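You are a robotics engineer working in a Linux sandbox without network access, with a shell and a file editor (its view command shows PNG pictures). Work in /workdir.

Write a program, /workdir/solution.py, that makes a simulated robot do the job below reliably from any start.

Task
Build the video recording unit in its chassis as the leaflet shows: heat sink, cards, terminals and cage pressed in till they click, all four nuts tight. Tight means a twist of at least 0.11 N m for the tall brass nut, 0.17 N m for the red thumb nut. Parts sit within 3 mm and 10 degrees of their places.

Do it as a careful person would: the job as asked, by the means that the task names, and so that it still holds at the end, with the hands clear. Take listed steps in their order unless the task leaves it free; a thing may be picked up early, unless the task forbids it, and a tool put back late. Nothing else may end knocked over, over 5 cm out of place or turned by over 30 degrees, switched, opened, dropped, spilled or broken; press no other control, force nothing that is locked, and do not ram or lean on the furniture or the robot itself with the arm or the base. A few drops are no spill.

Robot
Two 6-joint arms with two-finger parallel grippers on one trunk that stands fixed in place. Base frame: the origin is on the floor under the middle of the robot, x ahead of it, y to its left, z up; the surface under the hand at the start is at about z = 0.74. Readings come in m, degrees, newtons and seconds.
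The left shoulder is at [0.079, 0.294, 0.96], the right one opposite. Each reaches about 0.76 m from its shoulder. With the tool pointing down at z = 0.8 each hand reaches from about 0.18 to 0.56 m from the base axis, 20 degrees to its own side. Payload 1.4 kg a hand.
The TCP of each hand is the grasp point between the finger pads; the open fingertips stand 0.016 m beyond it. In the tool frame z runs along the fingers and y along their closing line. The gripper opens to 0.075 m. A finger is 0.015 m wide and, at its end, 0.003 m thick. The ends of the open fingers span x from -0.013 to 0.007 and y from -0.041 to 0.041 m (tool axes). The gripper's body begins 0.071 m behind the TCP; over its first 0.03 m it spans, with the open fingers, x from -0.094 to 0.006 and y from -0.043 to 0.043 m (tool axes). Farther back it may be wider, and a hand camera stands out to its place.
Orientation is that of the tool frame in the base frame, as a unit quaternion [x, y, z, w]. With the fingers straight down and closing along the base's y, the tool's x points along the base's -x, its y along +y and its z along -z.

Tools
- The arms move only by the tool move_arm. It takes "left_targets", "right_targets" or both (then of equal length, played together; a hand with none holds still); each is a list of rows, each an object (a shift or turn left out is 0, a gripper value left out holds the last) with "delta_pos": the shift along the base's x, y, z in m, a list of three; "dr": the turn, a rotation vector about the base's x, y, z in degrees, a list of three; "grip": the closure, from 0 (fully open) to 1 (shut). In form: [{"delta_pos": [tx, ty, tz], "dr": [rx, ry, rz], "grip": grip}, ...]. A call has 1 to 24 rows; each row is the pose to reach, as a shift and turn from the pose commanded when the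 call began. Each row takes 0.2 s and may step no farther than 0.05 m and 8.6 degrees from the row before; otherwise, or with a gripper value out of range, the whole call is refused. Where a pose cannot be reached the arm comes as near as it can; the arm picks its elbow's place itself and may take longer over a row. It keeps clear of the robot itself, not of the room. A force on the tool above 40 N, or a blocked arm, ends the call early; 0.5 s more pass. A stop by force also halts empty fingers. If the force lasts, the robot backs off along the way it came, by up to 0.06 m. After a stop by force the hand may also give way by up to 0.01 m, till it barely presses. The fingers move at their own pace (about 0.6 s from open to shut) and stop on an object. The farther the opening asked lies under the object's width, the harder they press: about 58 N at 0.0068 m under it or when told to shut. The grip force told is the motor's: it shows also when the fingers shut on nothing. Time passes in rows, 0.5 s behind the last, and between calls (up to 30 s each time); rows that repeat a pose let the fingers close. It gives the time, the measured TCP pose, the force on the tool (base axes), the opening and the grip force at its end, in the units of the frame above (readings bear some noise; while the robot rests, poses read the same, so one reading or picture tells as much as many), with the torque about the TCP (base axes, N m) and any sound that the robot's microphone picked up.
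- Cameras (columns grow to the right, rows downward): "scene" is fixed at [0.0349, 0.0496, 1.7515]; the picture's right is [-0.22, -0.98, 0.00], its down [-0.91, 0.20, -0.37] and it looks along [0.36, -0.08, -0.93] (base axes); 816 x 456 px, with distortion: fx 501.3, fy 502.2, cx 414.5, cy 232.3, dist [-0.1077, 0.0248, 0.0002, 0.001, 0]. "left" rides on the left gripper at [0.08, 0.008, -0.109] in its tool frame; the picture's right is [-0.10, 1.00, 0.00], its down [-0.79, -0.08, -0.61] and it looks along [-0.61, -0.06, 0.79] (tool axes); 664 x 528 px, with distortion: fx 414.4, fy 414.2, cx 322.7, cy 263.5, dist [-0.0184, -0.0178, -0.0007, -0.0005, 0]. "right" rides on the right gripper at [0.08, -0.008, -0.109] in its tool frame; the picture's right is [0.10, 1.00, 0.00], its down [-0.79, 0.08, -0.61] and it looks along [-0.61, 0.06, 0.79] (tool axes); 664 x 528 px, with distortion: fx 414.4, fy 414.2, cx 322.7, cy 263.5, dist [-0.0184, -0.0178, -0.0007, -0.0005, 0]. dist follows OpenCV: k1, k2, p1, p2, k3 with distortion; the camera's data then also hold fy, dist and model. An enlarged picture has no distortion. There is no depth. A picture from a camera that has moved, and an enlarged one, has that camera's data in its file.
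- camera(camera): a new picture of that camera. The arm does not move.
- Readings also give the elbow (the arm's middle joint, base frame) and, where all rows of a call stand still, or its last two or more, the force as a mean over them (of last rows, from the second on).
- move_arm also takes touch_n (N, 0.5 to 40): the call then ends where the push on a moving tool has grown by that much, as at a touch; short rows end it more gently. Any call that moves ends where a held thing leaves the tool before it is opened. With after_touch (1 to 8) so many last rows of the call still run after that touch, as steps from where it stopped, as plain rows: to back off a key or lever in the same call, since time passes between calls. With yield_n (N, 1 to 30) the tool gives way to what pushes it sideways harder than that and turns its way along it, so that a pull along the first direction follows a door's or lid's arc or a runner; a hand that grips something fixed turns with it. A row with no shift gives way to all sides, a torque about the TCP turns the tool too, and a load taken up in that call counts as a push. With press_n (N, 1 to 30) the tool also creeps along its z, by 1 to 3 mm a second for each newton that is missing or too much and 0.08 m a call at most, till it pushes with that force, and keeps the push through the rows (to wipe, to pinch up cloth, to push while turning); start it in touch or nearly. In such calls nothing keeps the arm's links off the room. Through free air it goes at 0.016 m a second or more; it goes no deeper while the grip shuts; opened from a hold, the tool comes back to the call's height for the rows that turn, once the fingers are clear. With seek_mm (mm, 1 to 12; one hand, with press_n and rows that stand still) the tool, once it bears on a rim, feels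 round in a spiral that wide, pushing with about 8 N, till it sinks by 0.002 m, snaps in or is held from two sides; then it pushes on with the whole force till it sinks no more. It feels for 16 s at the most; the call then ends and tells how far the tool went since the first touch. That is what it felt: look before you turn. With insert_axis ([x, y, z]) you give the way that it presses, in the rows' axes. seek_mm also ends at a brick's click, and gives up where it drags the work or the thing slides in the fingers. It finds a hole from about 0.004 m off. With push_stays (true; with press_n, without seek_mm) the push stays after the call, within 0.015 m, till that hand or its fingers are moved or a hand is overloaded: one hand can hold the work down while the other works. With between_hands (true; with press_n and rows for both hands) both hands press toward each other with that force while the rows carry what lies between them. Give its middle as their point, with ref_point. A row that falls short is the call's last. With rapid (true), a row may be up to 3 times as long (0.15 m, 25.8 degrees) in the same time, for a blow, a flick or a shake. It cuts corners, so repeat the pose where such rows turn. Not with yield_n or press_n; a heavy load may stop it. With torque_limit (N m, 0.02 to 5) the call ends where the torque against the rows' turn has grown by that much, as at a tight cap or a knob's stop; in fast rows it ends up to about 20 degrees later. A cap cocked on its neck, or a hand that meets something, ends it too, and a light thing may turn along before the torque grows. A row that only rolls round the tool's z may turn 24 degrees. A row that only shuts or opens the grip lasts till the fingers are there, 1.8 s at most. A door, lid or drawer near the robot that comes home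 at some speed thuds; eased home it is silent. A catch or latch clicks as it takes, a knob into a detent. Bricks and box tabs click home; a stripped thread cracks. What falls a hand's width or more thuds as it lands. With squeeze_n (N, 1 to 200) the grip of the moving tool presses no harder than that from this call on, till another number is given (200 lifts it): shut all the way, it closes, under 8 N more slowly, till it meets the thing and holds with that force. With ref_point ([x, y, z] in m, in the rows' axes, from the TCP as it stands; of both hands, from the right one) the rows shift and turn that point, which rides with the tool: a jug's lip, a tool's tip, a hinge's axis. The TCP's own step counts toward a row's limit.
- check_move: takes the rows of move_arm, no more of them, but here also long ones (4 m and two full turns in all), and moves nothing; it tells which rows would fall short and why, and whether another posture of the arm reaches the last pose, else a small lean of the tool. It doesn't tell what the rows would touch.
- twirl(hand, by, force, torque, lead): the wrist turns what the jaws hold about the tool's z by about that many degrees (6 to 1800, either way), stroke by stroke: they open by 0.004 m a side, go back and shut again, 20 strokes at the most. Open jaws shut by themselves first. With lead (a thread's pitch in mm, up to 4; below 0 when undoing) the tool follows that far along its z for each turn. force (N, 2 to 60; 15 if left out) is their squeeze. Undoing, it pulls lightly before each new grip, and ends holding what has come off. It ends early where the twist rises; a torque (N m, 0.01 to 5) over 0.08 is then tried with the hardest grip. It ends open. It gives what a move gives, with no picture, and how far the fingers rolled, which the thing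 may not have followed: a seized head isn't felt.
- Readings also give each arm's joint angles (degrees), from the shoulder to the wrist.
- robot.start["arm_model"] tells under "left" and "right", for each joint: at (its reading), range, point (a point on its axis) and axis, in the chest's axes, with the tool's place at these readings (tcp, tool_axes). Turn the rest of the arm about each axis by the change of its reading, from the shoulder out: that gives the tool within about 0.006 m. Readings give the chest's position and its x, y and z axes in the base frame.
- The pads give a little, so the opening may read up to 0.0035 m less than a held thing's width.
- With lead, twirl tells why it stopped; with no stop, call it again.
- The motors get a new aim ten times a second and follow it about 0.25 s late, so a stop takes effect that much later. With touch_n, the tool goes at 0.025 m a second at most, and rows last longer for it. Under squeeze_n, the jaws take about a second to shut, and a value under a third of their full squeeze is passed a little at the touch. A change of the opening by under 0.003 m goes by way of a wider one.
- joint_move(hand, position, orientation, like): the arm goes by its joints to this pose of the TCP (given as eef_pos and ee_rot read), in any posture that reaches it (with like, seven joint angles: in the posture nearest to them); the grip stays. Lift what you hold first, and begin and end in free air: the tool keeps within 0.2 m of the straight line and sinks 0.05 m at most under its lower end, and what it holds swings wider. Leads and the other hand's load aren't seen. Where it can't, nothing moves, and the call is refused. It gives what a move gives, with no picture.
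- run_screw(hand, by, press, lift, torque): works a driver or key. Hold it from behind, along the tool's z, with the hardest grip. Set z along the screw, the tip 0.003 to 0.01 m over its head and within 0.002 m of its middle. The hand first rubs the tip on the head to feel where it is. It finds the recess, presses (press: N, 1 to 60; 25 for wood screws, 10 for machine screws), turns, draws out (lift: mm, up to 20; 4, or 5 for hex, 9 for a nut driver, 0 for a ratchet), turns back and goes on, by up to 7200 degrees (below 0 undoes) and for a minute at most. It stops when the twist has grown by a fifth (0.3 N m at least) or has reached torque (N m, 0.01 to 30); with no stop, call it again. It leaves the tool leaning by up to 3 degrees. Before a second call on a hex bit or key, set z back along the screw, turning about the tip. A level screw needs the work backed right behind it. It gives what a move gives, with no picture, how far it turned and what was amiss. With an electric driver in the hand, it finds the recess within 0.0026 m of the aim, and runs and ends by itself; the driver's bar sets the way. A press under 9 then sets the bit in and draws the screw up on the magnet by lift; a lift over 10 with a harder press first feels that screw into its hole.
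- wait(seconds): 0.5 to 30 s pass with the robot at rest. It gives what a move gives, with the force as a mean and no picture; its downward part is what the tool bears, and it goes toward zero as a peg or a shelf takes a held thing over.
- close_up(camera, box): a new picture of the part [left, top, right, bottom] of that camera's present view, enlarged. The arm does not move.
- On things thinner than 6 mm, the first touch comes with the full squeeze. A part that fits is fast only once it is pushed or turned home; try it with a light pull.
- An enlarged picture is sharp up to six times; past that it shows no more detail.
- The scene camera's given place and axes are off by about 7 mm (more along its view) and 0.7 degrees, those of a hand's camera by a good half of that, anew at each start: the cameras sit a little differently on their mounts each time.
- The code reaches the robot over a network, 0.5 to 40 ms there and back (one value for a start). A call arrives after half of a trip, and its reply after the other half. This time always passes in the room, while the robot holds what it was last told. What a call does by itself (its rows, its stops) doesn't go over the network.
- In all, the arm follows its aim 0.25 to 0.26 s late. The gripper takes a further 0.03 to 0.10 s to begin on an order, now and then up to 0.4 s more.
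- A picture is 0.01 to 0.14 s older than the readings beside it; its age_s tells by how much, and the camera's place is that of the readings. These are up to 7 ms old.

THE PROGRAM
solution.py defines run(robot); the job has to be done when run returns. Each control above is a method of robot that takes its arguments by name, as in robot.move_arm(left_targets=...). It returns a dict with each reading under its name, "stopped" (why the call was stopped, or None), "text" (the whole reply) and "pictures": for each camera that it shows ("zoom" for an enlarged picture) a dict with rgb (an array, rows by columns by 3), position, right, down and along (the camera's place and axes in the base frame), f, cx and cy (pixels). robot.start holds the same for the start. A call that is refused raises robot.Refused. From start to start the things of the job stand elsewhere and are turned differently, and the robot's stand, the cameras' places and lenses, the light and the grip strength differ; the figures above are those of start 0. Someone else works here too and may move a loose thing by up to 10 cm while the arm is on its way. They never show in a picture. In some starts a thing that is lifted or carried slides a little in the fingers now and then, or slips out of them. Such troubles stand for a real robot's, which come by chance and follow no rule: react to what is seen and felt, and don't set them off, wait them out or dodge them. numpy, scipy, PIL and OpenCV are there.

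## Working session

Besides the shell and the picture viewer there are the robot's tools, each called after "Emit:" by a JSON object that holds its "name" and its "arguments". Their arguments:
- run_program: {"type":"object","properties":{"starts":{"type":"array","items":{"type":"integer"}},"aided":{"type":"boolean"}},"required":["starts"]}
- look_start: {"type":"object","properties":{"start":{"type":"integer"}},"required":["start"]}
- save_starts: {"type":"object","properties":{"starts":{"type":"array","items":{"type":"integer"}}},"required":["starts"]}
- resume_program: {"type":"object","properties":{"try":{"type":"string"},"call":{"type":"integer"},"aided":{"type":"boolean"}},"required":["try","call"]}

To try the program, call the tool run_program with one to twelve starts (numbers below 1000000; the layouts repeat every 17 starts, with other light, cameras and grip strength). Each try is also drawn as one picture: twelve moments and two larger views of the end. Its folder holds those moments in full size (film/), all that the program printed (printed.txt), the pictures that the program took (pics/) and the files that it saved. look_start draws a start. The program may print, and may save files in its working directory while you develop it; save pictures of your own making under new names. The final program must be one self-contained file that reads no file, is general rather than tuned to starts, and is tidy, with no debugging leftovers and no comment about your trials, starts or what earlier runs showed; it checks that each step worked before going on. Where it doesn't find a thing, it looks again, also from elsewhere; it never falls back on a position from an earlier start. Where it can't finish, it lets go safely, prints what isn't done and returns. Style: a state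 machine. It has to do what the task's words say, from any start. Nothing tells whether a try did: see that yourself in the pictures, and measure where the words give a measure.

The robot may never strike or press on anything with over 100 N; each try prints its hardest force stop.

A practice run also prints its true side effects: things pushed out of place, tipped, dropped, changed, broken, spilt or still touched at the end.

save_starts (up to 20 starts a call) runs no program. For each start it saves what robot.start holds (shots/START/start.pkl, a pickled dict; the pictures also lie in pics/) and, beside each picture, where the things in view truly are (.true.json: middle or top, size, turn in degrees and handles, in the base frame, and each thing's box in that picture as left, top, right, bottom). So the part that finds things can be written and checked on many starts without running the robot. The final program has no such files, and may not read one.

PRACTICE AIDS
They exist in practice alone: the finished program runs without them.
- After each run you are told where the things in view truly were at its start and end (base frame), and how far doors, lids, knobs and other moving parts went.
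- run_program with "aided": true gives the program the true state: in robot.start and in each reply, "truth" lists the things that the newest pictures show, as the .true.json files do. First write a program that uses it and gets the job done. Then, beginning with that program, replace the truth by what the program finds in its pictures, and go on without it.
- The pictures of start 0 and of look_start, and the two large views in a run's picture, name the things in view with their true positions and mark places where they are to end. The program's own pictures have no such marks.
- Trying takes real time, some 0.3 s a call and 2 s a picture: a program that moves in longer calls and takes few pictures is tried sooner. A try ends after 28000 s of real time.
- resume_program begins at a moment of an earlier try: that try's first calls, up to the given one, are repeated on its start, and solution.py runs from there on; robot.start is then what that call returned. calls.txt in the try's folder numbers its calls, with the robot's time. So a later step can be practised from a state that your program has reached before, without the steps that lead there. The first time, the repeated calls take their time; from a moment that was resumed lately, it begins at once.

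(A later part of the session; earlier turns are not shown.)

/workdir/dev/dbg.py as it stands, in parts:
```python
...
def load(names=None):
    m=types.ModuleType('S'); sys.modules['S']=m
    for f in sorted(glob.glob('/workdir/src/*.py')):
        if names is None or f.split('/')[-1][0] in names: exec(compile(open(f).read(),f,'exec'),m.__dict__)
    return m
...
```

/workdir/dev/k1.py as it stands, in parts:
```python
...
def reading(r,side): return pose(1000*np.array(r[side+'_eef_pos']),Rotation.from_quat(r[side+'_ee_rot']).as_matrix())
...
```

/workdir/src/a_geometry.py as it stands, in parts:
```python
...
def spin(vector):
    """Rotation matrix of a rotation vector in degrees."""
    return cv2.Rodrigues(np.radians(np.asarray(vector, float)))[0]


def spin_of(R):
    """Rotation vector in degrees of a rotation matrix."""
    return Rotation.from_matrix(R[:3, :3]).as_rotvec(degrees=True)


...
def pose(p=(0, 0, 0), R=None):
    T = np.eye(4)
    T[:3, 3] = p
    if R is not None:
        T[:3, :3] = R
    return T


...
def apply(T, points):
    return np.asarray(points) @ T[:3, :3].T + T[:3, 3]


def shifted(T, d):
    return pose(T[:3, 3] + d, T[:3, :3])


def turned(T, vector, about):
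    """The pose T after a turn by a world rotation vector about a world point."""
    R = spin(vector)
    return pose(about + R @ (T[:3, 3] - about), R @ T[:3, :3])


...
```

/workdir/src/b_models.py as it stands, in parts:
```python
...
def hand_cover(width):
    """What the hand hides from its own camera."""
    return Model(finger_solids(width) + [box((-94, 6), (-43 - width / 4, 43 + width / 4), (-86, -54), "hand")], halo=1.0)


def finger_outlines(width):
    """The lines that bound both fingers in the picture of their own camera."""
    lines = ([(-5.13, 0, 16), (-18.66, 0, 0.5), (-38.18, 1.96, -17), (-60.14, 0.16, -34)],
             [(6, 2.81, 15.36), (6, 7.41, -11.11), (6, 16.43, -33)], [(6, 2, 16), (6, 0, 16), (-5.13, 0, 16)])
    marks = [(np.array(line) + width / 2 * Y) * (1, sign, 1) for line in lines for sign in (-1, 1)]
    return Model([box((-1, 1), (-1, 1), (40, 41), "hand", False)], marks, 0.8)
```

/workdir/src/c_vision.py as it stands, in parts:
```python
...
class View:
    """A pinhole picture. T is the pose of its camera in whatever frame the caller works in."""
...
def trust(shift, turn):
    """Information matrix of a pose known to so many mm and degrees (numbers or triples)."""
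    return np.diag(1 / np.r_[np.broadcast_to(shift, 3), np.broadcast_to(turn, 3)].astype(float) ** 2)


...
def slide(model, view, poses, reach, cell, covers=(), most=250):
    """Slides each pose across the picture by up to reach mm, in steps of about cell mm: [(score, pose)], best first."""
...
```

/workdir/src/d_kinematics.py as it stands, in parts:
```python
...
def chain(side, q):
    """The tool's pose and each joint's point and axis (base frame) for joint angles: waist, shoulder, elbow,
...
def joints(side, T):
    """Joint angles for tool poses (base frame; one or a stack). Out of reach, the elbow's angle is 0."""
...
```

```bash
cd /workdir; cat > tmp/t5.py <<'E'
import sys; sys.path.insert(0,'/workdir/dev')
from k1 import *
for n in (9,14):
  L=pickle.load(open(f'runs/008_start{n}/log.pkl','rb'))
  for s in (SIDES if n==9 else ['left']):
    M=[l for l in L if l['kind']=='move' and l['side']==s]
    qa=np.array([joints(s,l['aim']) for l in M]);qr=np.array([joints(s,reading(l['read'],s)) for l in M])
    d=np.abs(np.diff(qa,axis=0))>1e-6
    i0=[i for i in range(len(d)) if d[i].sum()==1][0]
    print(n,s,qa[i0],'rest',qr[i0]-qa[i0])
    for j in range(6):
        I=range(i0+1+12*j,i0+13+12*j)
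        if j in (0,3): print('  cmd ',np.array([qa[i,j]-qa[i0,j] for i in I]))
        print('  j',j,np.array([qr[i,j]-qa[i0,j] for i in I]))
    if n==9 and s=='left':
        for i in list(range(4,20)): print(np.sign(qa[i]-qa[i-1]).astype(int),qr[i]-qa[i],M[i]['read'][s+'_force'])
    if s=='left':
        for l,a,r in list(zip(M,qa,qr))[-13:-1]: print(l['aim'][2,3].round(),reading(l['read'],s)[:3,3]-l['aim'][:3,3],r-a,l['read'].get(s+'_mean force',l['read'][s+'_force']),l['read'][s+'_moment'])
E
OMP_NUM_THREADS=1 python tmp/t5.py
```

```text
9 left [-22.12   9.65  86.13  79.44  -5.94 -48.57] rest [-0.15  0.32 -0.05 -0.05  0.31  0.12]
  cmd  [ 0.15  0.3   0.5   0.8   1.2   1.7   1.2   0.8   0.5   0.   -0.5   0.  ]
  j 0 [-0.08  0.12  0.3   0.54  0.89  1.46  1.25  0.88  0.49 -0.02 -0.62 -0.38]
  j 1 [ 0.15  0.17  0.55  0.65  0.91  1.46  1.43  1.34  1.    0.19 -0.12 -0.09]
  j 2 [ 0.22  0.18  0.49  0.7   1.26  1.43  1.31  0.84  0.63 -0.11 -0.7  -0.46]
  cmd  [ 0.45  0.9   1.5   2.4   3.6   5.1   3.6   2.4   1.5   0.   -1.5   0.  ]
  j 3 [ 0.43  0.77  1.48  2.57  3.5   4.99  4.09  2.62  2.06  0.56 -1.11 -0.15]
  j 4 [ 0.44  0.53  1.35  2.16  3.34  4.74  3.82  2.77  1.95  0.64 -1.18 -0.2 ]
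  j 5 [ 0.06  0.66  1.2   2.15  3.25  4.88  3.67  2.76  1.55  0.24 -1.35 -0.35]
[-1  1  1 -1 -1 -1] [ 0.13 -0.06 -0.17  0.03  0.07  0.12] [2.0, -3.4, -0.2]
[ 1  1 -1  1 -1  1] [ 0.02 -0.16  0.25 -0.19  0.03  0.06] [-7.6, -1.5, -2.2]
[-1 -1  1 -1  1 -1] [ 0.14 -0.01  0.07 -0.14 -0.29  0.25] [3.3, -2.8, 1.5]
[ 1  1 -1  1 -1  1] [ 0.01 -0.41  0.51 -0.47 -0.18 -0.11] [-3.0, 0.5, -1.8]
[-1  1 -1  1  1 -1] [ 0.45 -0.1  -0.03 -0.   -0.4   0.34] [5.0, -3.3, 1.5]
[ 1 -1  1  1  1  1] [-0.04  0.23  0.04 -0.18 -0.38 -0.21] [4.2, -3.0, 2.0]
[-1  1 -1 -1 -1 -1] [ 0.11 -0.51  0.26  0.23  0.26  0.28] [-5.4, 5.8, -2.4]
[-1  1 -1 -1 -1 -1] [ 0.09 -0.38  0.37  0.16  0.22  0.1 ] [-1.0, 1.9, -1.2]
[ 1 -1  1  1  1  1] [-0.02  0.31  0.12 -0.14  0.08 -0.22] [5.2, -4.2, 1.5]
[ 1 -1  1 -1 -1  1] [-0.19  0.57 -0.67  0.48  0.2  -0.16] [1.1, -1.2, 0.0]
[-1  1 -1 -1  1 -1] [ 0.19 -0.39  0.38 -0.04 -0.07  0.09] [3.2, 1.3, 1.0]
[-1  1 -1  1  1 -1] [ 0.22 -0.19  0.08 -0.15 -0.07  0.27] [2.9, -1.4, -0.1]
[-1  1 -1 -1  1 -1] [-0.11 -0.19 -0.09  0.13 -0.36  0.21] [-7.3, 6.0, -1.3]
[ 1 -1  1 -1 -1  1] [-0.28  0.2   0.01  0.1   0.08 -0.16] [2.9, -4.9, 1.1]
[ 1 -1  1  1  1  1] [-0.11  0.22 -0.26 -0.12 -0.31 -0.3 ] [3.4, -2.7, -0.4]
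[-1  1 -1 -1 -1 -1] [ 0.07 -0.13 -0.22  0.64  0.38  0.01] [-2.1, 3.5, -1.9]
880.0 [-1.3  -0.25  4.4 ] [-0.   -0.73  0.25  0.21 -0.19 -0.21] [2.6, -1.0, 0.7] [0.02, 0.06, 0.04]
785.0 [ 0.2  -2.35  3.4 ] [-0.18 -0.36 -0.14  0.23 -0.11 -0.37] [2.1, -0.1, 1.2] [0.0, 0.05, -0.04]
775.0 [ 0.2  -0.95  3.4 ] [-0.   -0.4  -0.09  0.33 -0.18 -0.33] [-0.28, -0.07, 0.82] [0.01, 0.04, 0.03]
765.0 [ 0.2  -1.35  3.8 ] [-0.06 -0.51  0.04  0.2  -0.14 -0.37] [0.83, -0.39, 0.97] [0.04, 0.02, 0.01]
755.0 [ 0.2  -1.35 13.4 ] [-0.06 -1.7  -0.27  1.7  -0.14 -0.37] [-2.58, 0.97, 6.01] [0.04, 0.01, 0.04]
745.0 [ 0.   -1.65 22.6 ] [-0.1  -2.91 -0.45  3.08 -0.12 -0.41] [-5.77, 1.75, 10.16] [0.04, 0.07, 0.04]
735.0 [ 0.2  -1.25 32.  ] [-0.05 -4.17 -0.58  4.48 -0.14 -0.36] [-6.53, 2.31, 15.11] [0.01, 0.1, 0.01]
745.0 [ 0.1  -1.15 22.8 ] [-0.03 -2.88 -0.59  3.31 -0.17 -0.35] [-4.99, 1.71, 9.4] [0.02, 0.04, 0.0]
755.0 [ 0.2  -0.95 13.1 ] [-0.   -1.63 -0.38  1.83 -0.18 -0.33] [-2.71, 0.82, 4.92] [-0.02, 0.09, 0.04]
765.0 [ 0.4  -1.05  3.8 ] [-0.01 -0.43 -0.16  0.42 -0.18 -0.33] [-1.88, 0.23, 0.79] [-0.02, -0.01, -0.01]
775.0 [-2.   -0.15 -5.5 ] [-0.06  0.55  0.33 -0.51 -0.05 -0.28] [0.59, -0.68, -1.68] [0.01, 0.0, -0.02]
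880.0 [-1.3   0.15 -4.1 ] [-0.08  0.28  0.4  -0.28  0.13 -0.01] [1.4, 0.0, -1.3] [-0.08, -0.06, 0.01]
9 right [ 16.94  35.43  49.77  84.55  10.05 -90.62] rest [ 0.06  0.31  0.19 -0.12 -0.15  0.43]
  cmd  [ 0.15  0.3   0.5   0.8   1.2   1.7   1.2   0.8   0.5   0.   -0.5   0.  ]
  j 0 [ 0.09  0.19  0.31  0.49  1.01  1.38  1.21  1.06  0.62  0.09 -0.33  0.01]
  j 1 [0.29 0.17 0.12 0.76 0.63 1.11 1.08 1.17 1.09 0.27 0.16 0.09]
  j 2 [ 0.31  0.25  0.77  1.03  0.58  2.04  1.02  1.02  0.56 -0.11 -0.75  0.13]
  cmd  [ 0.45  0.9   1.5   2.4   3.6   5.1   3.6   2.4   1.5   0.   -1.5   0.  ]
  j 3 [-0.16  1.23  1.77  2.28  2.98  4.89  3.77  2.91  1.93  0.23 -0.95  0.35]
  j 4 [ 0.42  0.84  1.42  2.16  3.28  4.87  3.56  2.78  1.86  0.43 -1.43 -0.15]
  j 5 [ 0.05  0.62  1.24  1.9   3.43  4.89  3.91  2.64  1.72  0.32 -1.18 -0.24]
14 left [-24.8   51.13  38.33  86.29  -2.6   64.65] rest [-0.17  0.44 -0.74  0.4   0.26 -0.27]
  cmd  [ 0.15  0.3   0.5   0.8   1.2   1.7   1.2   0.8   0.5   0.   -0.5   0.  ]
  j 0 [-0.    0.16  0.39  0.65  1.11  1.54  1.23  0.89  0.56 -0.03 -0.23 -0.02]
  j 1 [-0.15 -0.19 -0.11 -0.01  0.7   0.65  0.78  0.68  0.76  0.33 -0.41 -0.44]
  j 2 [ 0.63  0.49  0.67  1.07  1.25  2.1   1.19  0.54 -0.31 -0.2  -0.73 -0.76]
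  cmd  [ 0.45  0.9   1.5   2.4   3.6   5.1   3.6   2.4   1.5   0.   -1.5   0.  ]
  j 3 [ 0.42  0.58  0.97  1.96  3.61  5.31  4.58  3.02  2.14  0.15 -0.87 -0.13]
  j 4 [ 0.21  0.49  1.05  2.03  3.28  4.7   3.54  2.82  1.92  0.13 -1.44 -0.34]
  j 5 [ 0.23  0.24  1.46  2.21  3.55  4.83  4.    2.91  1.78  0.43 -1.11 -0.18]
880.0 [ 0.1  -1.05  2.2 ] [-0.15 -0.5   0.49 -0.53  0.23 -0.36] [-2.5, 1.2, 0.2] [0.04, 0.0, 0.01]
785.0 [ 2.1  -1.95  4.6 ] [-0.1  -0.34 -0.35  0.09  0.05 -0.1 ] [4.7, -2.8, -0.7] [0.03, 0.07, 0.04]
775.0 [ 1.3  -2.35  4.2 ] [-0.2  -0.23 -0.55  0.45  0.12 -0.1 ] [-0.45, 0.1, 1.28] [0.02, 0.03, 0.0]
765.0 [ 1.1  -1.75  9.7 ] [-0.16 -1.03 -0.39  0.99  0.16 -0.16] [-0.82, 0.03, 5.49] [0.02, 0.03, 0.01]
755.0 [ 1.5  -2.15 18.9 ] [-0.18 -2.   -0.91  2.48  0.16 -0.18] [-1.07, 0.23, 9.46] [0.05, 0.09, 0.04]
745.0 [ 1.3  -1.95 28.  ] [-0.17 -3.17 -1.    3.74  0.16 -0.17] [-4.96, 1.99, 11.42] [0.07, 0.15, 0.01]
735.0 [ 1.3  -2.15 36.8 ] [-0.19 -4.29 -1.14  4.99  0.17 -0.19] [-5.14, 2.04, 15.91] [0.13, 0.25, 0.05]
745.0 [ 1.3  -1.55 27.8 ] [-0.09 -3.23 -0.82  3.56  0.02 -0.1 ] [-3.56, 1.05, 10.89] [0.11, 0.15, 0.01]
755.0 [ 1.6  -1.75 18.7 ] [-0.09 -2.04 -0.76  2.31  0.02 -0.1 ] [-0.75, 0.31, 6.68] [0.09, 0.14, 0.05]
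765.0 [ 1.3  -1.75  9.6 ] [-0.12 -1.11 -0.18  0.69  0.04 -0.01] [1.98, -1.71, 3.14] [0.08, 0.08, 0.02]
775.0 [ 1.4  -1.35  0.6 ] [-0.03 -0.15  0.3  -0.79 -0.11  0.04] [2.39, -1.48, -0.41] [0.0, 0.03, 0.02]
880.0 [-1.8   0.15 -4.2 ] [-0.06  0.24  0.44 -0.19 -0.1   0.18] [-1.9, 1.2, -1.8] [-0.02, -0.07, 0.0]
```

```bash
cd /workdir; cat > tmp/t5.py <<'E'
import sys; sys.path.insert(0,'/workdir/dev')
from k1 import *
def qj(r,s):
    a=np.array(r[s+'_joint angles']);g=SIDES[s]
    return np.array([-g*a[0],a[1],a[3]-13.76,a[4]+13.76,g*(a[5]-90),-g*a[6]])
for n in (9,14):
  L=pickle.load(open(f'runs/008_start{n}/log.pkl','rb'))
  for s in SIDES:
    M=[l for l in L if l['kind']=='move' and l['side']==s]
    qa=np.array([joints(s,l['aim']) for l in M]);qr=np.array([joints(s,reading(l['read'],s)) for l in M]);q2=np.array([qj(l['read'],s) for l in M])
    print(n,s,'ik-joint',(qr-q2).mean(0),(qr-q2).std(0),'pos',np.std([chain(s,q)[0][:3,3]-reading(l['read'],s)[:3,3] for q,l in zip(q2,M)],0))
    d=np.abs(np.diff(qa,axis=0))>1e-6
    i0=[i for i in range(len(d)) if d[i].sum()==1][0]
    if (n,s) in ((9,'right'),(14,'left')):
      for j in range(6):
        I=range(i0+1+12*j,i0+13+12*j)
        print('  j',j,np.array([q2[i,j]-qa[i0,j] for i in I]))
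      print(np.array([reading(M[i]['read'],s)[:3,3]-M[i]['aim'][:3,3] for i in range(i0+13,i0+25)]).T)
    P=[l for l in L if l['kind']=='pic' and l['side']==s]
    Ms=np.array([inv(reading(l['read'],s))@View(pickle.load(open(f'runs/008_start{n}/'+l['pic'],'rb'))).told for l in P])
    M0=Ms.mean(0);print(M0[:3,3],Ms.std(0)[:3,3],np.std([spin_of(m@inv(Ms[0])) for m in Ms],0))
    print('own',Ms[0][:3,3],Ms[1][:3,3],[ (reading(l['read'],s)[:3,3]) for l in P[:2]],[pickle.load(open(f'runs/008_start{n}/'+l['pic'],'rb'))['position']*1000 for l in P[:2]])
E
OMP_NUM_THREADS=1 python tmp/t5.py
```

```text
9 left ik-joint [-0.    0.   -0.01  0.   -0.01  0.  ] [0.04 0.05 0.07 0.07 0.05 0.05] pos [0.21 0.21 0.23]
[  79.87    7.89 -109.55] [0.25 0.26 0.23] [0.06 0.06 0.05]
own [  80.01    7.81 -109.31] [  79.87    7.98 -109.49] [array([329.4, 199.9, 928.8]), array([329.3, 199.9, 928.9])] [array([ 249.8,  206.3, 1038.5]), array([ 250.1,  207.6, 1038.9])]
9 right ik-joint [ 0.01 -0.    0.02 -0.02 -0.01  0.  ] [0.04 0.06 0.11 0.1  0.06 0.06] pos [0.21 0.25 0.27]
  j 0 [ 0.06  0.26  0.36  0.46  0.96  1.36  1.16  1.06  0.66  0.06 -0.34 -0.04]
  j 1 [0.27 0.17 0.17 0.77 0.77 1.17 1.07 1.17 1.17 0.27 0.17 0.17]
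  j 2 [ 0.27  0.27  0.87  0.97  0.67  1.97  1.07  0.97  0.47 -0.03 -0.63  0.17]
  j 3 [-0.19  1.31  1.71  2.11  3.11  4.91  3.91  2.81  1.91  0.11 -0.79  0.31]
  j 4 [ 0.45  0.95  1.35  2.15  3.35  4.95  3.65  2.75  1.85  0.45 -1.45 -0.15]
  j 5 [ 0.12  0.62  1.22  2.02  3.42  4.92  3.92  2.72  1.72  0.32 -1.18 -0.28]
[[ 0.06 -0.53 -0.2   0.65 -0.06  0.08 -0.46 -0.55  0.1  -0.06  0.01  0.34]
 [-0.25 -0.65 -0.74 -1.92 -0.8  -0.35 -0.4  -0.72 -0.74 -0.66 -0.76 -0.26]
 [ 0.31 -0.21  0.35  1.7   1.73  2.94  0.03 -2.6  -4.55 -3.36 -4.58 -0.56]]
[  80.11   -7.95 -108.78] [0.22 0.3  0.26] [0.07 0.06 0.06]
own [  80.02   -8.07 -109.07] [  79.85   -8.1  -108.88] [array([ 329.9, -199. ,  929.1]), array([ 329.8, -200. ,  929.2])] [array([ 249.7, -208.7, 1037.9]), array([ 249.7, -208. , 1037.9])]
14 left ik-joint [-0.    0.01 -0.02  0.02  0.01 -0.01] [0.03 0.08 0.14 0.11 0.05 0.06] pos [0.25 0.26 0.3 ]
  j 0 [-0.   0.2  0.4  0.7  1.1  1.5  1.2  0.9  0.6 -0.  -0.3 -0. ]
  j 1 [-0.23 -0.23 -0.03 -0.03  0.57  0.67  0.87  0.77  0.77  0.47 -0.43 -0.43]
  j 2 [ 0.51  0.61  1.01  1.21  1.51  2.31  1.11  0.91  0.01 -0.09 -0.79 -0.79]
  j 3 [ 0.47  0.57  1.07  1.97  3.57  5.47  4.47  3.07  2.27  0.27 -0.83  0.07]
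  j 4 [ 0.2  0.6  1.   2.   3.3  4.6  3.6  2.8  1.9  0.1 -1.4 -0.4]
  j 5 [ 0.35  0.35  1.45  2.25  3.55  4.85  3.95  2.95  1.75  0.45 -1.25 -0.05]
[[-0.76 -0.67 -1.73 -0.35 -1.52  0.06 -0.42 -0.35 -1.13 -2.13 -1.21 -0.93]
 [-0.67 -0.76  0.13 -0.75 -0.69 -0.8  -0.79 -2.15 -0.97 -0.29  0.88  0.21]
 [-0.57  0.22  0.91  2.9   0.98  3.75  0.78  1.6  -0.99 -3.47 -2.96  1.03]]
[  80.28    7.92 -109.82] [0.24 0.28 0.21] [0.05 0.06 0.05]
own [  80.37    8.08 -109.65] [  80.54    8.22 -109.76] [array([332.2, 200.3, 927.3]), array([331.6, 200.2, 927.4])] [array([ 251.8,  207.4, 1037. ]), array([ 251.5,  208.2, 1037.5])]
14 right ik-joint [ 0.   -0.01  0.01 -0.01 -0.01 -0.  ] [0.03 0.06 0.09 0.08 0.05 0.06] pos [0.22 0.23 0.27]
[  80.43   -7.7  -108.58] [0.25 0.29 0.24] [0.06 0.06 0.05]
own [  80.3    -7.69 -108.81] [  80.25   -7.96 -108.62] [array([ 329. , -200.6,  930.2]), array([ 329.4, -201.3,  929.9])] [array([ 248.5, -209.1, 1038.8]), array([ 248.7, -209.1, 1038.2])]
```

```bash
cd /workdir
cat > tmp/t6.py <<'E'
import sys,time; sys.path.insert(0,'/workdir/dev')
from k1 import *
n=int(sys.argv[1])
L=pickle.load(open(f'runs/008_start{n}/log.pkl','rb'));K=L[0]['K']
out=[]
for s in SIDES:
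    P=[l for l in L if l['kind']=='pic' and l['side']==s]
    V=lambda l:View(pickle.load(open(f'runs/008_start{n}/'+l['pic'],'rb')))
    M0=np.mean([inv(reading(l['read'],s))@V(l).told for l in P],0);M0[:3,:3]=Rotation.from_matrix(M0[:3,:3]).as_matrix()
    T=None;info=trust(5,.4)
    for l in P[:2]:
        v=V(l);v.T=M0;m=finger_outlines(l['read'][s+'_width']*1000);m.middle=np.zeros(3)
        if T is None:
            c=[fit(m,[v],T0,info,blurs=(1.5,1,.6,.4,.25),about=M0[:3,3],anchor=np.eye(4)) for sc,T0 in slide(m,v,[pose(M0[:3,2]*d) for d in range(-12,13,3)],14,.6)[:3]]
            f=max(c,key=lambda f:f.score)
        else: f=fit(m,[v],T,f.info,blurs=(.6,.4,.25),about=apply(T,M0[:3,3]))
        T=f.T;print(s,'fingers %.2f'%f.score,T[:3,3],spin_of(T))
    mount=inv(T)@M0
    guess=pose(K);t0=time.time()
    for l in P[2:]:
        v=V(l);R=v.told@inv(M0);v.T=R@mount
        cov=[(hand_cover(round(l['read'][s+'_width']*1000)),R)]
        e=v.T;best=None
        for g in (guess,pose(K)):
            hs=[turned(g,e[:3,2]*a,e[:3,3]) for a in (-3,0,3)]
            c=[fit(KIT,[v],T,trust(10,4),blurs=(4,2.5,1.5,1,.6),covers=cov,most=300) for sc,T in slide(KIT,v,hs,40,3,cov)[:1]]
            for f in c:
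                if best is None or f.score>best.score: best=f
            if best and best.score>.62: break
        f=fit(KIT,[v],best.T,trust(10,4),blurs=(.6,.4),covers=cov,about=e[:3,3])
        if f.score>.5: guess=f.T
        out.append(dict(side=s,name=l['name'],R=R,aim=l['aim'],T=f.T,info=f.info,score=f.score,count=f.count,mount=mount,read=l['read'],pic=l['pic']))
    print(time.time()-t0,' '.join('%.2f'%o['score'] for o in out if o['side']==s))
pickle.dump((K,out),open(f'tmp/cal{n}.pkl','wb'))
E
export OMP_NUM_THREADS=1; time (python tmp/t6.py 9 & python tmp/t6.py 14; wait); time python tmp/t6.py 6
```

```text
left fingers 0.86 [-0.25  1.04 -1.08] [ 0.23  0.01 -0.12]
left fingers 0.81 [-0.23  1.05 -1.07] [ 0.22 -0.04 -0.11]
11.999014854431152 0.50 0.49 0.52 0.61 0.60 0.58 0.58 0.51 0.50 0.56 0.57 0.50 0.51 0.52 0.55 0.61 0.60 0.55 0.59 0.60 0.57 0.51 0.56 0.54 0.62 0.59 0.60 0.62 0.58 0.58 0.59 0.57 0.56 0.58 0.59 0.57 0.57 0.58
right fingers 0.76 [-0.93 -2.   -1.17] [-0.08 -0.19  0.02]
right fingers 0.72 [-0.94 -2.12 -1.02] [-0.33 -0.37 -0.19]
10.019009828567505 0.57 0.55 0.61 0.50 0.57 0.56 0.56 0.50 0.56 0.51 0.56 0.55 0.55 0.54 0.50 0.54 0.36 0.35 0.52 0.53 0.51 0.42 0.53 0.47 0.52 0.57 0.58 0.56
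left fingers 0.78 [-1.57  2.66  0.07] [-0.04 -0.16  0.06]
left fingers 0.82 [-1.53  2.66  0.12] [-0.09 -0.22  0.07]
14.35890245437622 0.54 0.46 0.52 0.60 0.52 0.50 0.50 0.50 0.56 0.52 0.54 0.58 0.58 0.60 0.61 0.52 0.58 0.52 0.62 0.60 0.62 0.59 0.60 0.64 0.57 0.66 0.65 0.64 0.57 0.42 0.54 0.44 0.50 0.50 0.41 0.42 0.55 0.55
right fingers 0.82 [-2.51 -2.85 -0.31] [-0.04 -0.05  0.24]
right fingers 0.74 [-2.58 -2.86 -0.27] [-0.1  -0.16  0.19]
8.997853517532349 0.55 0.59 0.55 0.61 0.57 0.58 0.59 0.57 0.60 0.60 0.53 0.59 0.60 0.59 0.59 0.57 0.58 0.66 0.57 0.56 0.57 0.65 0.60 0.62 0.57 0.58 0.57 0.59
left fingers 0.83 [ 0.09 -6.95  1.9 ] [ 0.1  -0.23  0.3 ]
left fingers 0.74 [ 0.11 -6.93  1.92] [ 0.11 -0.27  0.33]
9.077422380447388 0.42 0.52 0.55 0.66 0.63 0.63 0.63 0.62 0.56 0.53 0.62 0.60 0.59 0.60 0.55 0.62 0.61 0.64 0.62 0.61 0.64 0.66 0.58 0.64 0.56 0.62 0.63 0.64 0.56 0.53 0.58 0.53 0.57 0.57 0.57 0.57 0.58 0.51
right fingers 0.72 [ 0.28 -1.66  2.62] [ 0.26 -0.04 -0.27]
right fingers 0.71 [ 0.31 -1.71  2.68] [ 0.19 -0.14 -0.33]
8.09615421295166 0.51 0.64 0.63 0.60 0.66 0.64 0.66 0.52 0.66 0.52 0.58 0.54 0.56 0.50 0.58 0.58 0.54 0.58 0.54 0.55 0.57 0.54 0.60 0.62 0.51 0.37 0.40 0.33
real	0m25.777s
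user	0m47.833s
sys	0m1.220s

real	0m19.362s
user	0m18.881s
sys	0m0.380s
```

```bash
cd /workdir; cat > tmp/t7.py <<'E'
import sys,time; sys.path.insert(0,'/workdir/dev')
from k1 import *
from scipy.optimize import least_squares
def torque(s,q):
    T,p,a=chain(s,q)
    ms=[((p[1]+p[2])/2,1.3,1),((p[2]+p[3])/2,1.0,2),((p[3]+p[4])/2,.45,3),(apply(T,(-44,0,-150)),.35,4),(apply(T,(-35,0,-85)),.7,5)]
    return np.array([sum(np.cross(c-p[j],-9.81*m*Z)@a[j]/1000 for c,m,k in ms if k>=j) for j in range(6)])
KP=np.radians([80,80,80,10,10,10.])
for n in (9,14,6):
  K,O=pickle.load(open(f'tmp/cal{n}.pkl','rb'))
  for s in SIDES:
    D=[o for o in O if o['side']==s and o['score']>.48]
    q=np.array([joints(s,o['R']) for o in D]);qa=np.array([joints(s,o['aim']) for o in D]);G=[pose(K)@inv(o['T'])@o['R'] for o in D]
    tq=np.array([torque(s,a) for a in q]);tm=(qa-q)*KP
    if n==9 and s=='left':
        for o,a,g,t,m in zip(D,q,G,tq,tm): print(o['name'],joints(s,g)-a,t[1:],m[[0,1,3]],'%.2f'%o['score'])
    def model(x,k,use):
        d=x[:6]+use[0]*x[6:12]*tq[k]+use[1]*x[12:18]*np.tanh(tq[k]/.05)+use[2]*x[18:24]*np.tanh(tm[k]/KP/.15)+use[3]*x[24:30]*q[k]/100
        return shifted(turned(chain(s,q[k]+d)[0],x[36:39]*use[4],K),x[30:33])@pose(x[33:36]*.2,spin(x[39:42]*.1))
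    for use in ((0,0,0,0,0),(1,0,0,0,0),(1,1,0,0,0),(1,0,1,0,0),(1,0,0,1,0),(1,0,0,0,1),(1,1,1,1,1)):
        def res(x): 
            return np.r_[np.concatenate([np.r_[(m:=model(x,k,use))[:3,3]-G[k][:3,3],spin_of(m@inv(G[k]))*4] for k in range(len(D)) if D[k]['name']!='press']),x/3*.5]
        r=least_squares(res,np.zeros(42),loss='soft_l1');e=r.fun[:-42].reshape(-1,6)/[1,1,1,4,4,4]
        print(n,s,use,'rms',e.std(0))
        if use==(1,0,0,0,0) or use==(1,1,1,1,1): print('    ',r.x[:6],r.x[7:12],r.x[30:36], *([r.x[13:18],r.x[18:24],r.x[24:30],r.x[36:39]] if use[1] else []))
E
OMP_NUM_THREADS=1 python tmp/t7.py
```

```text
cal [ 0.19  0.11 -0.16  0.83  0.01  1.28] [7.53 5.19 0.48 0.05 0.01] [-0.18  0.14  0.  ] 0.50
cal [ 0.54  0.23 -0.48  0.42 -0.91  1.11] [10.7   4.88 -0.06  0.33  0.02] [-0.    0.22  0.05] 0.49
cal [ 0.12  0.38 -0.12  0.28 -0.51  1.32] [ 5.9   5.42  0.48 -0.06 -0.01] [-0.19 -0.16  0.01] 0.52
cal [ 0.28  0.59 -1.17  1.25 -0.77  1.3 ] [ 7.68  5.05  0.15 -0.01 -0.01] [-0.06  0.54  0.08] 0.61
cal [-0.04  0.29 -0.42  0.71  0.12  1.37] [9.56 5.06 0.12 0.02 0.  ] [-0.61  0.19  0.02] 0.60
back [ 0.24 -0.01  0.04  0.54  0.11  1.2 ] [9.53 5.06 0.12 0.01 0.  ] [-0.04  0.59 -0.02] 0.58
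back [-0.02  0.5  -0.4   0.67 -0.09  1.12] [9.61 5.05 0.11 0.02 0.  ] [ 0.01 -0.48  0.02] 0.58
cal [-0.04 -0.13  0.17 -0.16 -0.66  0.86] [3.99 5.11 0.38 0.16 0.  ] [ 0.38 -0.79 -0.09] 0.51
cal [ 0.46 -0.11 -0.08  0.78 -0.72  1.26] [5.84 5.36 0.68 0.15 0.  ] [-0.35  0.4   0.02] 0.50
cal [ 0.1   0.28 -0.51  0.62 -0.09  1.21] [8.38 4.94 0.06 0.1  0.01] [-0.33  0.34  0.02] 0.56
cal [ 0.19  0.27  0.04  0.85 -0.35  1.39] [11.86  5.42  0.47 -0.09  0.  ] [ 0.11  0.1  -0.05] 0.57
cal [-0.03  0.37 -0.44  0.82 -0.12  1.01] [ 7.82  5.13  0.33 -0.11 -0.01] [ 0.43 -0.26 -0.02] 0.50
back [ 0.39  0.24 -0.37  0.74 -0.32  1.32] [ 7.79  5.14  0.33 -0.12 -0.01] [-0.05  0.14 -0.09] 0.51
back [ 0.32  0.64 -0.96  1.33 -0.62  1.1 ] [ 7.86  5.14  0.34 -0.11 -0.01] [ 0.37 -0.56  0.04] 0.52
cal [-0.36  0.31 -0.65  0.87  0.3   0.69] [6.41 5.   0.08 0.11 0.01] [ 0.12 -0.43 -0.  ] 0.55
cal [ 0.38  0.69 -1.12  1.19 -0.14  1.27] [11.49  5.09  0.15  0.07  0.01] [-0.11  0.51  0.1 ] 0.61
cal [ 0.09  0.68 -1.09  1.24 -0.09  1.11] [10.39  5.    0.08  0.02  0.  ] [-0.13 -0.1   0.04] 0.60
cal [ 0.01  1.16 -1.87  1.75 -0.42  1.07] [10.36  5.2   0.35 -0.07 -0.01] [-0.   -0.27  0.04] 0.55
cal [ 0.05  1.13 -1.96  1.73 -0.5   1.04] [10.82  5.04  0.1  -0.03 -0.  ] [-0.25  0.37 -0.06] 0.59
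back [ 0.23  0.98 -1.78  1.77 -0.53  1.38] [10.79  5.04  0.1  -0.03 -0.  ] [-0.13  0.78  0.01] 0.60
back [ 0.22  0.94 -1.53  1.36 -0.89  1.23] [10.87  5.01  0.08 -0.02 -0.  ] [ 0.16 -0.69  0.06] 0.57
cal [ 0.12 -0.2   0.29  0.04 -0.59  1.19] [5.06 5.26 0.68 0.12 0.01] [ 0.12 -0.47 -0.04] 0.51
cal [ 0.35  0.58 -1.28  1.14 -0.99  1.21] [ 8.8   4.94  0.01 -0.12 -0.01] [-0.3   0.54  0.04] 0.56
cal [ 0.02  0.35 -0.14  0.5   0.12  1.21] [ 7.43  5.11  0.57 -0.19  0.01] [-0.25 -0.61 -0.12] 0.54
cal [ 0.12  0.98 -1.38  1.47 -0.63  0.84] [ 7.53  5.04  0.09 -0.27 -0.  ] [-0.22  0.32  0.09] 0.62
cal [ 0.51  0.93 -1.33  1.42  0.1   1.38] [9.6  5.08 0.13 0.15 0.01] [-0.13  0.38 -0.04] 0.59
back [ 0.16  1.   -1.36  1.38  0.43  0.77] [9.56 5.08 0.13 0.15 0.01] [-0.14  0.88 -0.01] 0.60
back [-0.33  0.18  0.09  0.28  0.55  0.41] [9.69 5.07 0.12 0.15 0.01] [ 0.2  -0.78  0.03] 0.62
press [ 0.24  0.08 -0.19  0.64 -0.37  1.31] [10.68  4.93  0.6  -0.    0.  ] [ 0.14  0.58 -0.02] 0.58
press [ 0.15  0.05  0.05  0.36 -0.24  1.31] [10.73  4.85  0.6  -0.    0.  ] [ 0.07  0.49 -0.04] 0.58
press [ 0.26  0.34 -0.53  0.99 -0.57  1.33] [10.76  4.79  0.6  -0.    0.  ] [ 0.06  0.74 -0.04] 0.59
press [ 0.28  0.37 -0.6   0.94 -0.68  1.38] [10.76  4.78  0.6  -0.    0.  ] [ 0.08  2.37 -0.3 ] 0.57
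press [ 0.27  0.34 -0.48  0.6  -0.67  1.35] [10.76  4.78  0.6  -0.    0.  ] [ 0.12  4.02 -0.55] 0.56
press [ 0.29 -0.16 -0.31  1.24 -0.46  1.35] [10.77  4.77  0.6  -0.    0.  ] [ 0.12  5.78 -0.79] 0.58
press [ 0.25  0.1  -0.46  1.07 -0.54  1.32] [10.76  4.77  0.6  -0.    0.  ] [ 0.06  3.99 -0.55] 0.59
press [ 0.27  0.07 -0.4   1.21 -0.53  1.34] [10.76  4.78  0.6  -0.    0.  ] [ 0.05  2.29 -0.31] 0.57
press [ 0.29  0.22 -0.52  1.24 -0.6   1.33] [10.76  4.78  0.6  -0.    0.  ] [ 0.05  0.7  -0.05] 0.57
press [ 0.28  0.41 -0.57  1.04 -0.68  1.35] [10.75  4.78  0.59 -0.    0.  ] [ 0.03 -0.88  0.07] 0.58
9 left (0, 0, 0, 0, 0) rms [1.01 1.02 0.92 0.19 0.27 0.18]
9 left (1, 0, 0, 0, 0) rms [0.91 1.01 0.83 0.2  0.2  0.18]
     [ 0.32 -0.15 -4.66  0.87 -0.39  1.41] [0.04 0.88 0.11 0.22 1.6 ] [ 1.14 -2.2  -0.53 -2.15  3.21 -4.62]
9 left (1, 1, 0, 0, 0) rms [0.91 1.01 0.83 0.2  0.18 0.18]
9 left (1, 0, 1, 0, 0) rms [0.77 0.93 0.73 0.18 0.2  0.19]
9 left (1, 0, 0, 1, 0) rms [0.87 1.   0.74 0.19 0.17 0.19]
9 left (1, 0, 0, 0, 1) rms [0.89 0.98 0.59 0.16 0.17 0.17]
9 left (1, 1, 1, 1, 1) rms [0.7  0.86 0.48 0.14 0.15 0.2 ]
     [ 0.51  0.08 -0.36  0.59 -0.76  1.43] [-0.02  0.25  0.47  1.71 -0.03] [ 4.36 -2.32  1.9   0.23  3.05 -6.88] [ 0.08 -0.36  0.11  0.06  0.13] [-0.11 -0.03  0.02  0.   -0.1  -0.03] [ 0.3   0.55 -0.46  0.01  1.57  0.07] [ 0.21 -0.53 -0.01]
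9 right (0, 0, 0, 0, 0) rms [0.72 1.3  1.29 0.17 0.3  0.29]
9 right (1, 0, 0, 0, 0) rms [0.69 1.26 1.22 0.22 0.2  0.26]
     [ 0.22 -1.71  0.67 -3.46 -1.3   2.79] [ 0.09 -0.08  0.45  0.71  7.73] [-16.83   1.36  -3.05  -1.9   -0.77   0.33]
9 right (1, 1, 0, 0, 0) rms [0.68 1.27 1.22 0.23 0.2  0.24]
9 right (1, 0, 1, 0, 0) rms [0.5  1.14 1.21 0.22 0.21 0.24]
9 right (1, 0, 0, 1, 0) rms [0.73 1.14 1.26 0.22 0.21 0.26]
9 right (1, 0, 0, 0, 1) rms [0.7  1.12 0.73 0.2  0.19 0.19]
9 right (1, 1, 1, 1, 1) rms [0.48 1.   0.64 0.21 0.18 0.15]
     [ 0.35 -0.67  0.86 -2.74 -0.45  2.96] [ 0.23 -0.16  0.26 -1.03  0.03] [-10.46  -3.19   5.99  -1.72   0.04  -1.03] [-0.67  0.86 -0.03  0.16  0.33] [-0.14 -0.05 -0.01 -0.08 -0.09 -0.19] [ 0.22 -2.23 -0.87 -0.96 -0.87  0.11] [-0.33 -1.27 -0.24]
14 left (0, 0, 0, 0, 0) rms [0.89 0.91 1.17 0.23 0.23 0.19]
14 left (1, 0, 0, 0, 0) rms [0.83 0.92 1.02 0.23 0.17 0.18]
     [ 0.52 -0.58 -4.55  3.45 -1.13  0.6 ] [ 0.07  1.06 -0.43  0.67  0.01] [16.28 -1.28 -0.06 -0.88  1.97 -1.43]
14 left (1, 1, 0, 0, 0) rms [0.81 0.91 1.03 0.22 0.18 0.18]
14 left (1, 0, 1, 0, 0) rms [0.78 0.81 0.93 0.22 0.16 0.18]
14 left (1, 0, 0, 1, 0) rms [0.87 0.83 0.99 0.23 0.15 0.19]
14 left (1, 0, 0, 0, 1) rms [0.83 0.85 1.02 0.2  0.16 0.17]
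14 left (1, 1, 1, 1, 1) rms [0.75 0.74 0.83 0.21 0.16 0.16]
     [ 1.36  0.49 -2.63  5.03 -1.58  0.81] [-0.21  1.26 -1.55 -1.16 -0.  ] [14.78 -5.13  0.1  -0.7   2.47 -0.55] [ 0.49 -2.63  0.    0.16 -0.04] [-0.03 -0.07 -0.12 -0.18 -0.08 -0.06] [ 0.52  2.86 -0.41 -1.61 -0.59  0.05] [ 0.28 -0.31 -0.43]
14 right (0, 0, 0, 0, 0) rms [0.67 0.86 1.26 0.15 0.17 0.15]
14 right (1, 0, 0, 0, 0) rms [0.59 0.79 1.22 0.16 0.09 0.14]
     [-0.42 -1.04  1.58 -0.58  0.3  -1.47] [ 0.05 -0.1   0.95  0.27  0.53] [ 1.52  3.14  0.33  0.72 -0.55 -5.52]
14 right (1, 1, 0, 0, 0) rms [0.58 0.78 1.22 0.16 0.09 0.14]
14 right (1, 0, 1, 0, 0) rms [0.52 0.63 1.13 0.15 0.09 0.15]
14 right (1, 0, 0, 1, 0) rms [0.58 0.81 1.1  0.15 0.11 0.12]
14 right (1, 0, 0, 0, 1) rms [0.5  0.69 0.75 0.13 0.08 0.13]
14 right (1, 1, 1, 1, 1) rms [0.38 0.55 0.68 0.12 0.08 0.11]
     [-0.54  0.21 -0.39 -0.14  0.88 -1.15] [-0.12  0.38 -0.14 -1.98 -0.  ] [ 2.2   0.96  4.25  0.44  1.02 -4.03] [ 0.21 -0.39  0.05  0.04  0.05] [-0.11 -0.04 -0.02  0.01 -0.09 -0.02] [-0.08  1.88 -0.17 -0.66 -1.91 -0.11] [-0.51 -0.52  0.28]
6 left (0, 0, 0, 0, 0) rms [0.83 0.96 1.02 0.15 0.22 0.17]
6 left (1, 0, 0, 0, 0) rms [0.52 0.91 0.78 0.14 0.17 0.17]
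     [ 0.01 -0.41 -2.68  1.57  1.24 -1.32] [0.06 0.51 0.37 0.17 1.63] [ 4.94 -2.74 -1.22 -1.99  2.72 -3.29]
6 left (1, 1, 0, 0, 0) rms [0.53 0.87 0.77 0.14 0.15 0.17]
6 left (1, 0, 1, 0, 0) rms [0.58 0.84 0.74 0.14 0.15 0.15]
6 left (1, 0, 0, 1, 0) rms [0.52 0.92 0.76 0.14 0.16 0.17]
6 left (1, 0, 0, 0, 1) rms [0.51 0.83 0.6  0.13 0.16 0.17]
6 left (1, 1, 1, 1, 1) rms [0.52 0.69 0.53 0.12 0.13 0.14]
     [ 0.22  0.91 -1.04  2.31  0.9  -1.29] [-0.31  0.44 -0.19 -1.43  0.01] [ 6.86 -3.66  1.53  0.47  2.73 -4.11] [ 0.91 -1.04  0.13  0.24  0.13] [-0.11 -0.03 -0.   -0.01 -0.07 -0.13] [-0.14  4.6  -0.28 -0.89 -0.55  0.12] [ 0.15 -0.59 -0.16]
6 right (0, 0, 0, 0, 0) rms [0.65 0.99 1.25 0.12 0.21 0.15]
6 right (1, 0, 0, 0, 0) rms [0.68 1.   1.19 0.13 0.18 0.14]
     [ 0.28 -0.84  2.76 -1.91 -1.62 -2.07] [ 0.02 -0.25  0.73  0.42 -0.01] [-1.4   4.13  2.73 -2.83  2.6  -3.51]
6 right (1, 1, 0, 0, 0) rms [0.66 1.01 1.2  0.12 0.17 0.15]
6 right (1, 0, 1, 0, 0) rms [0.71 0.91 1.05 0.14 0.19 0.13]
6 right (1, 0, 0, 1, 0) rms [0.72 0.99 1.1  0.14 0.16 0.14]
6 right (1, 0, 0, 0, 1) rms [0.65 0.97 1.07 0.11 0.18 0.14]
6 right (1, 1, 1, 1, 1) rms [0.67 0.87 0.89 0.11 0.14 0.09]
     [ 0.61 -0.44  1.12 -3.93 -1.29 -2.01] [ 0.24 -0.25  1.05  1.62 -0.05] [ 0.85  0.68 11.19 -1.78  2.94 -4.48] [-0.44  1.12  0.04 -0.01 -0.72] [-0.11 -0.04  0.02  0.01 -0.06 -0.1 ] [-0.26 -2.66  0.57  1.85  0.73 -0.13] [ 0.04 -0.67 -0.23]
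```

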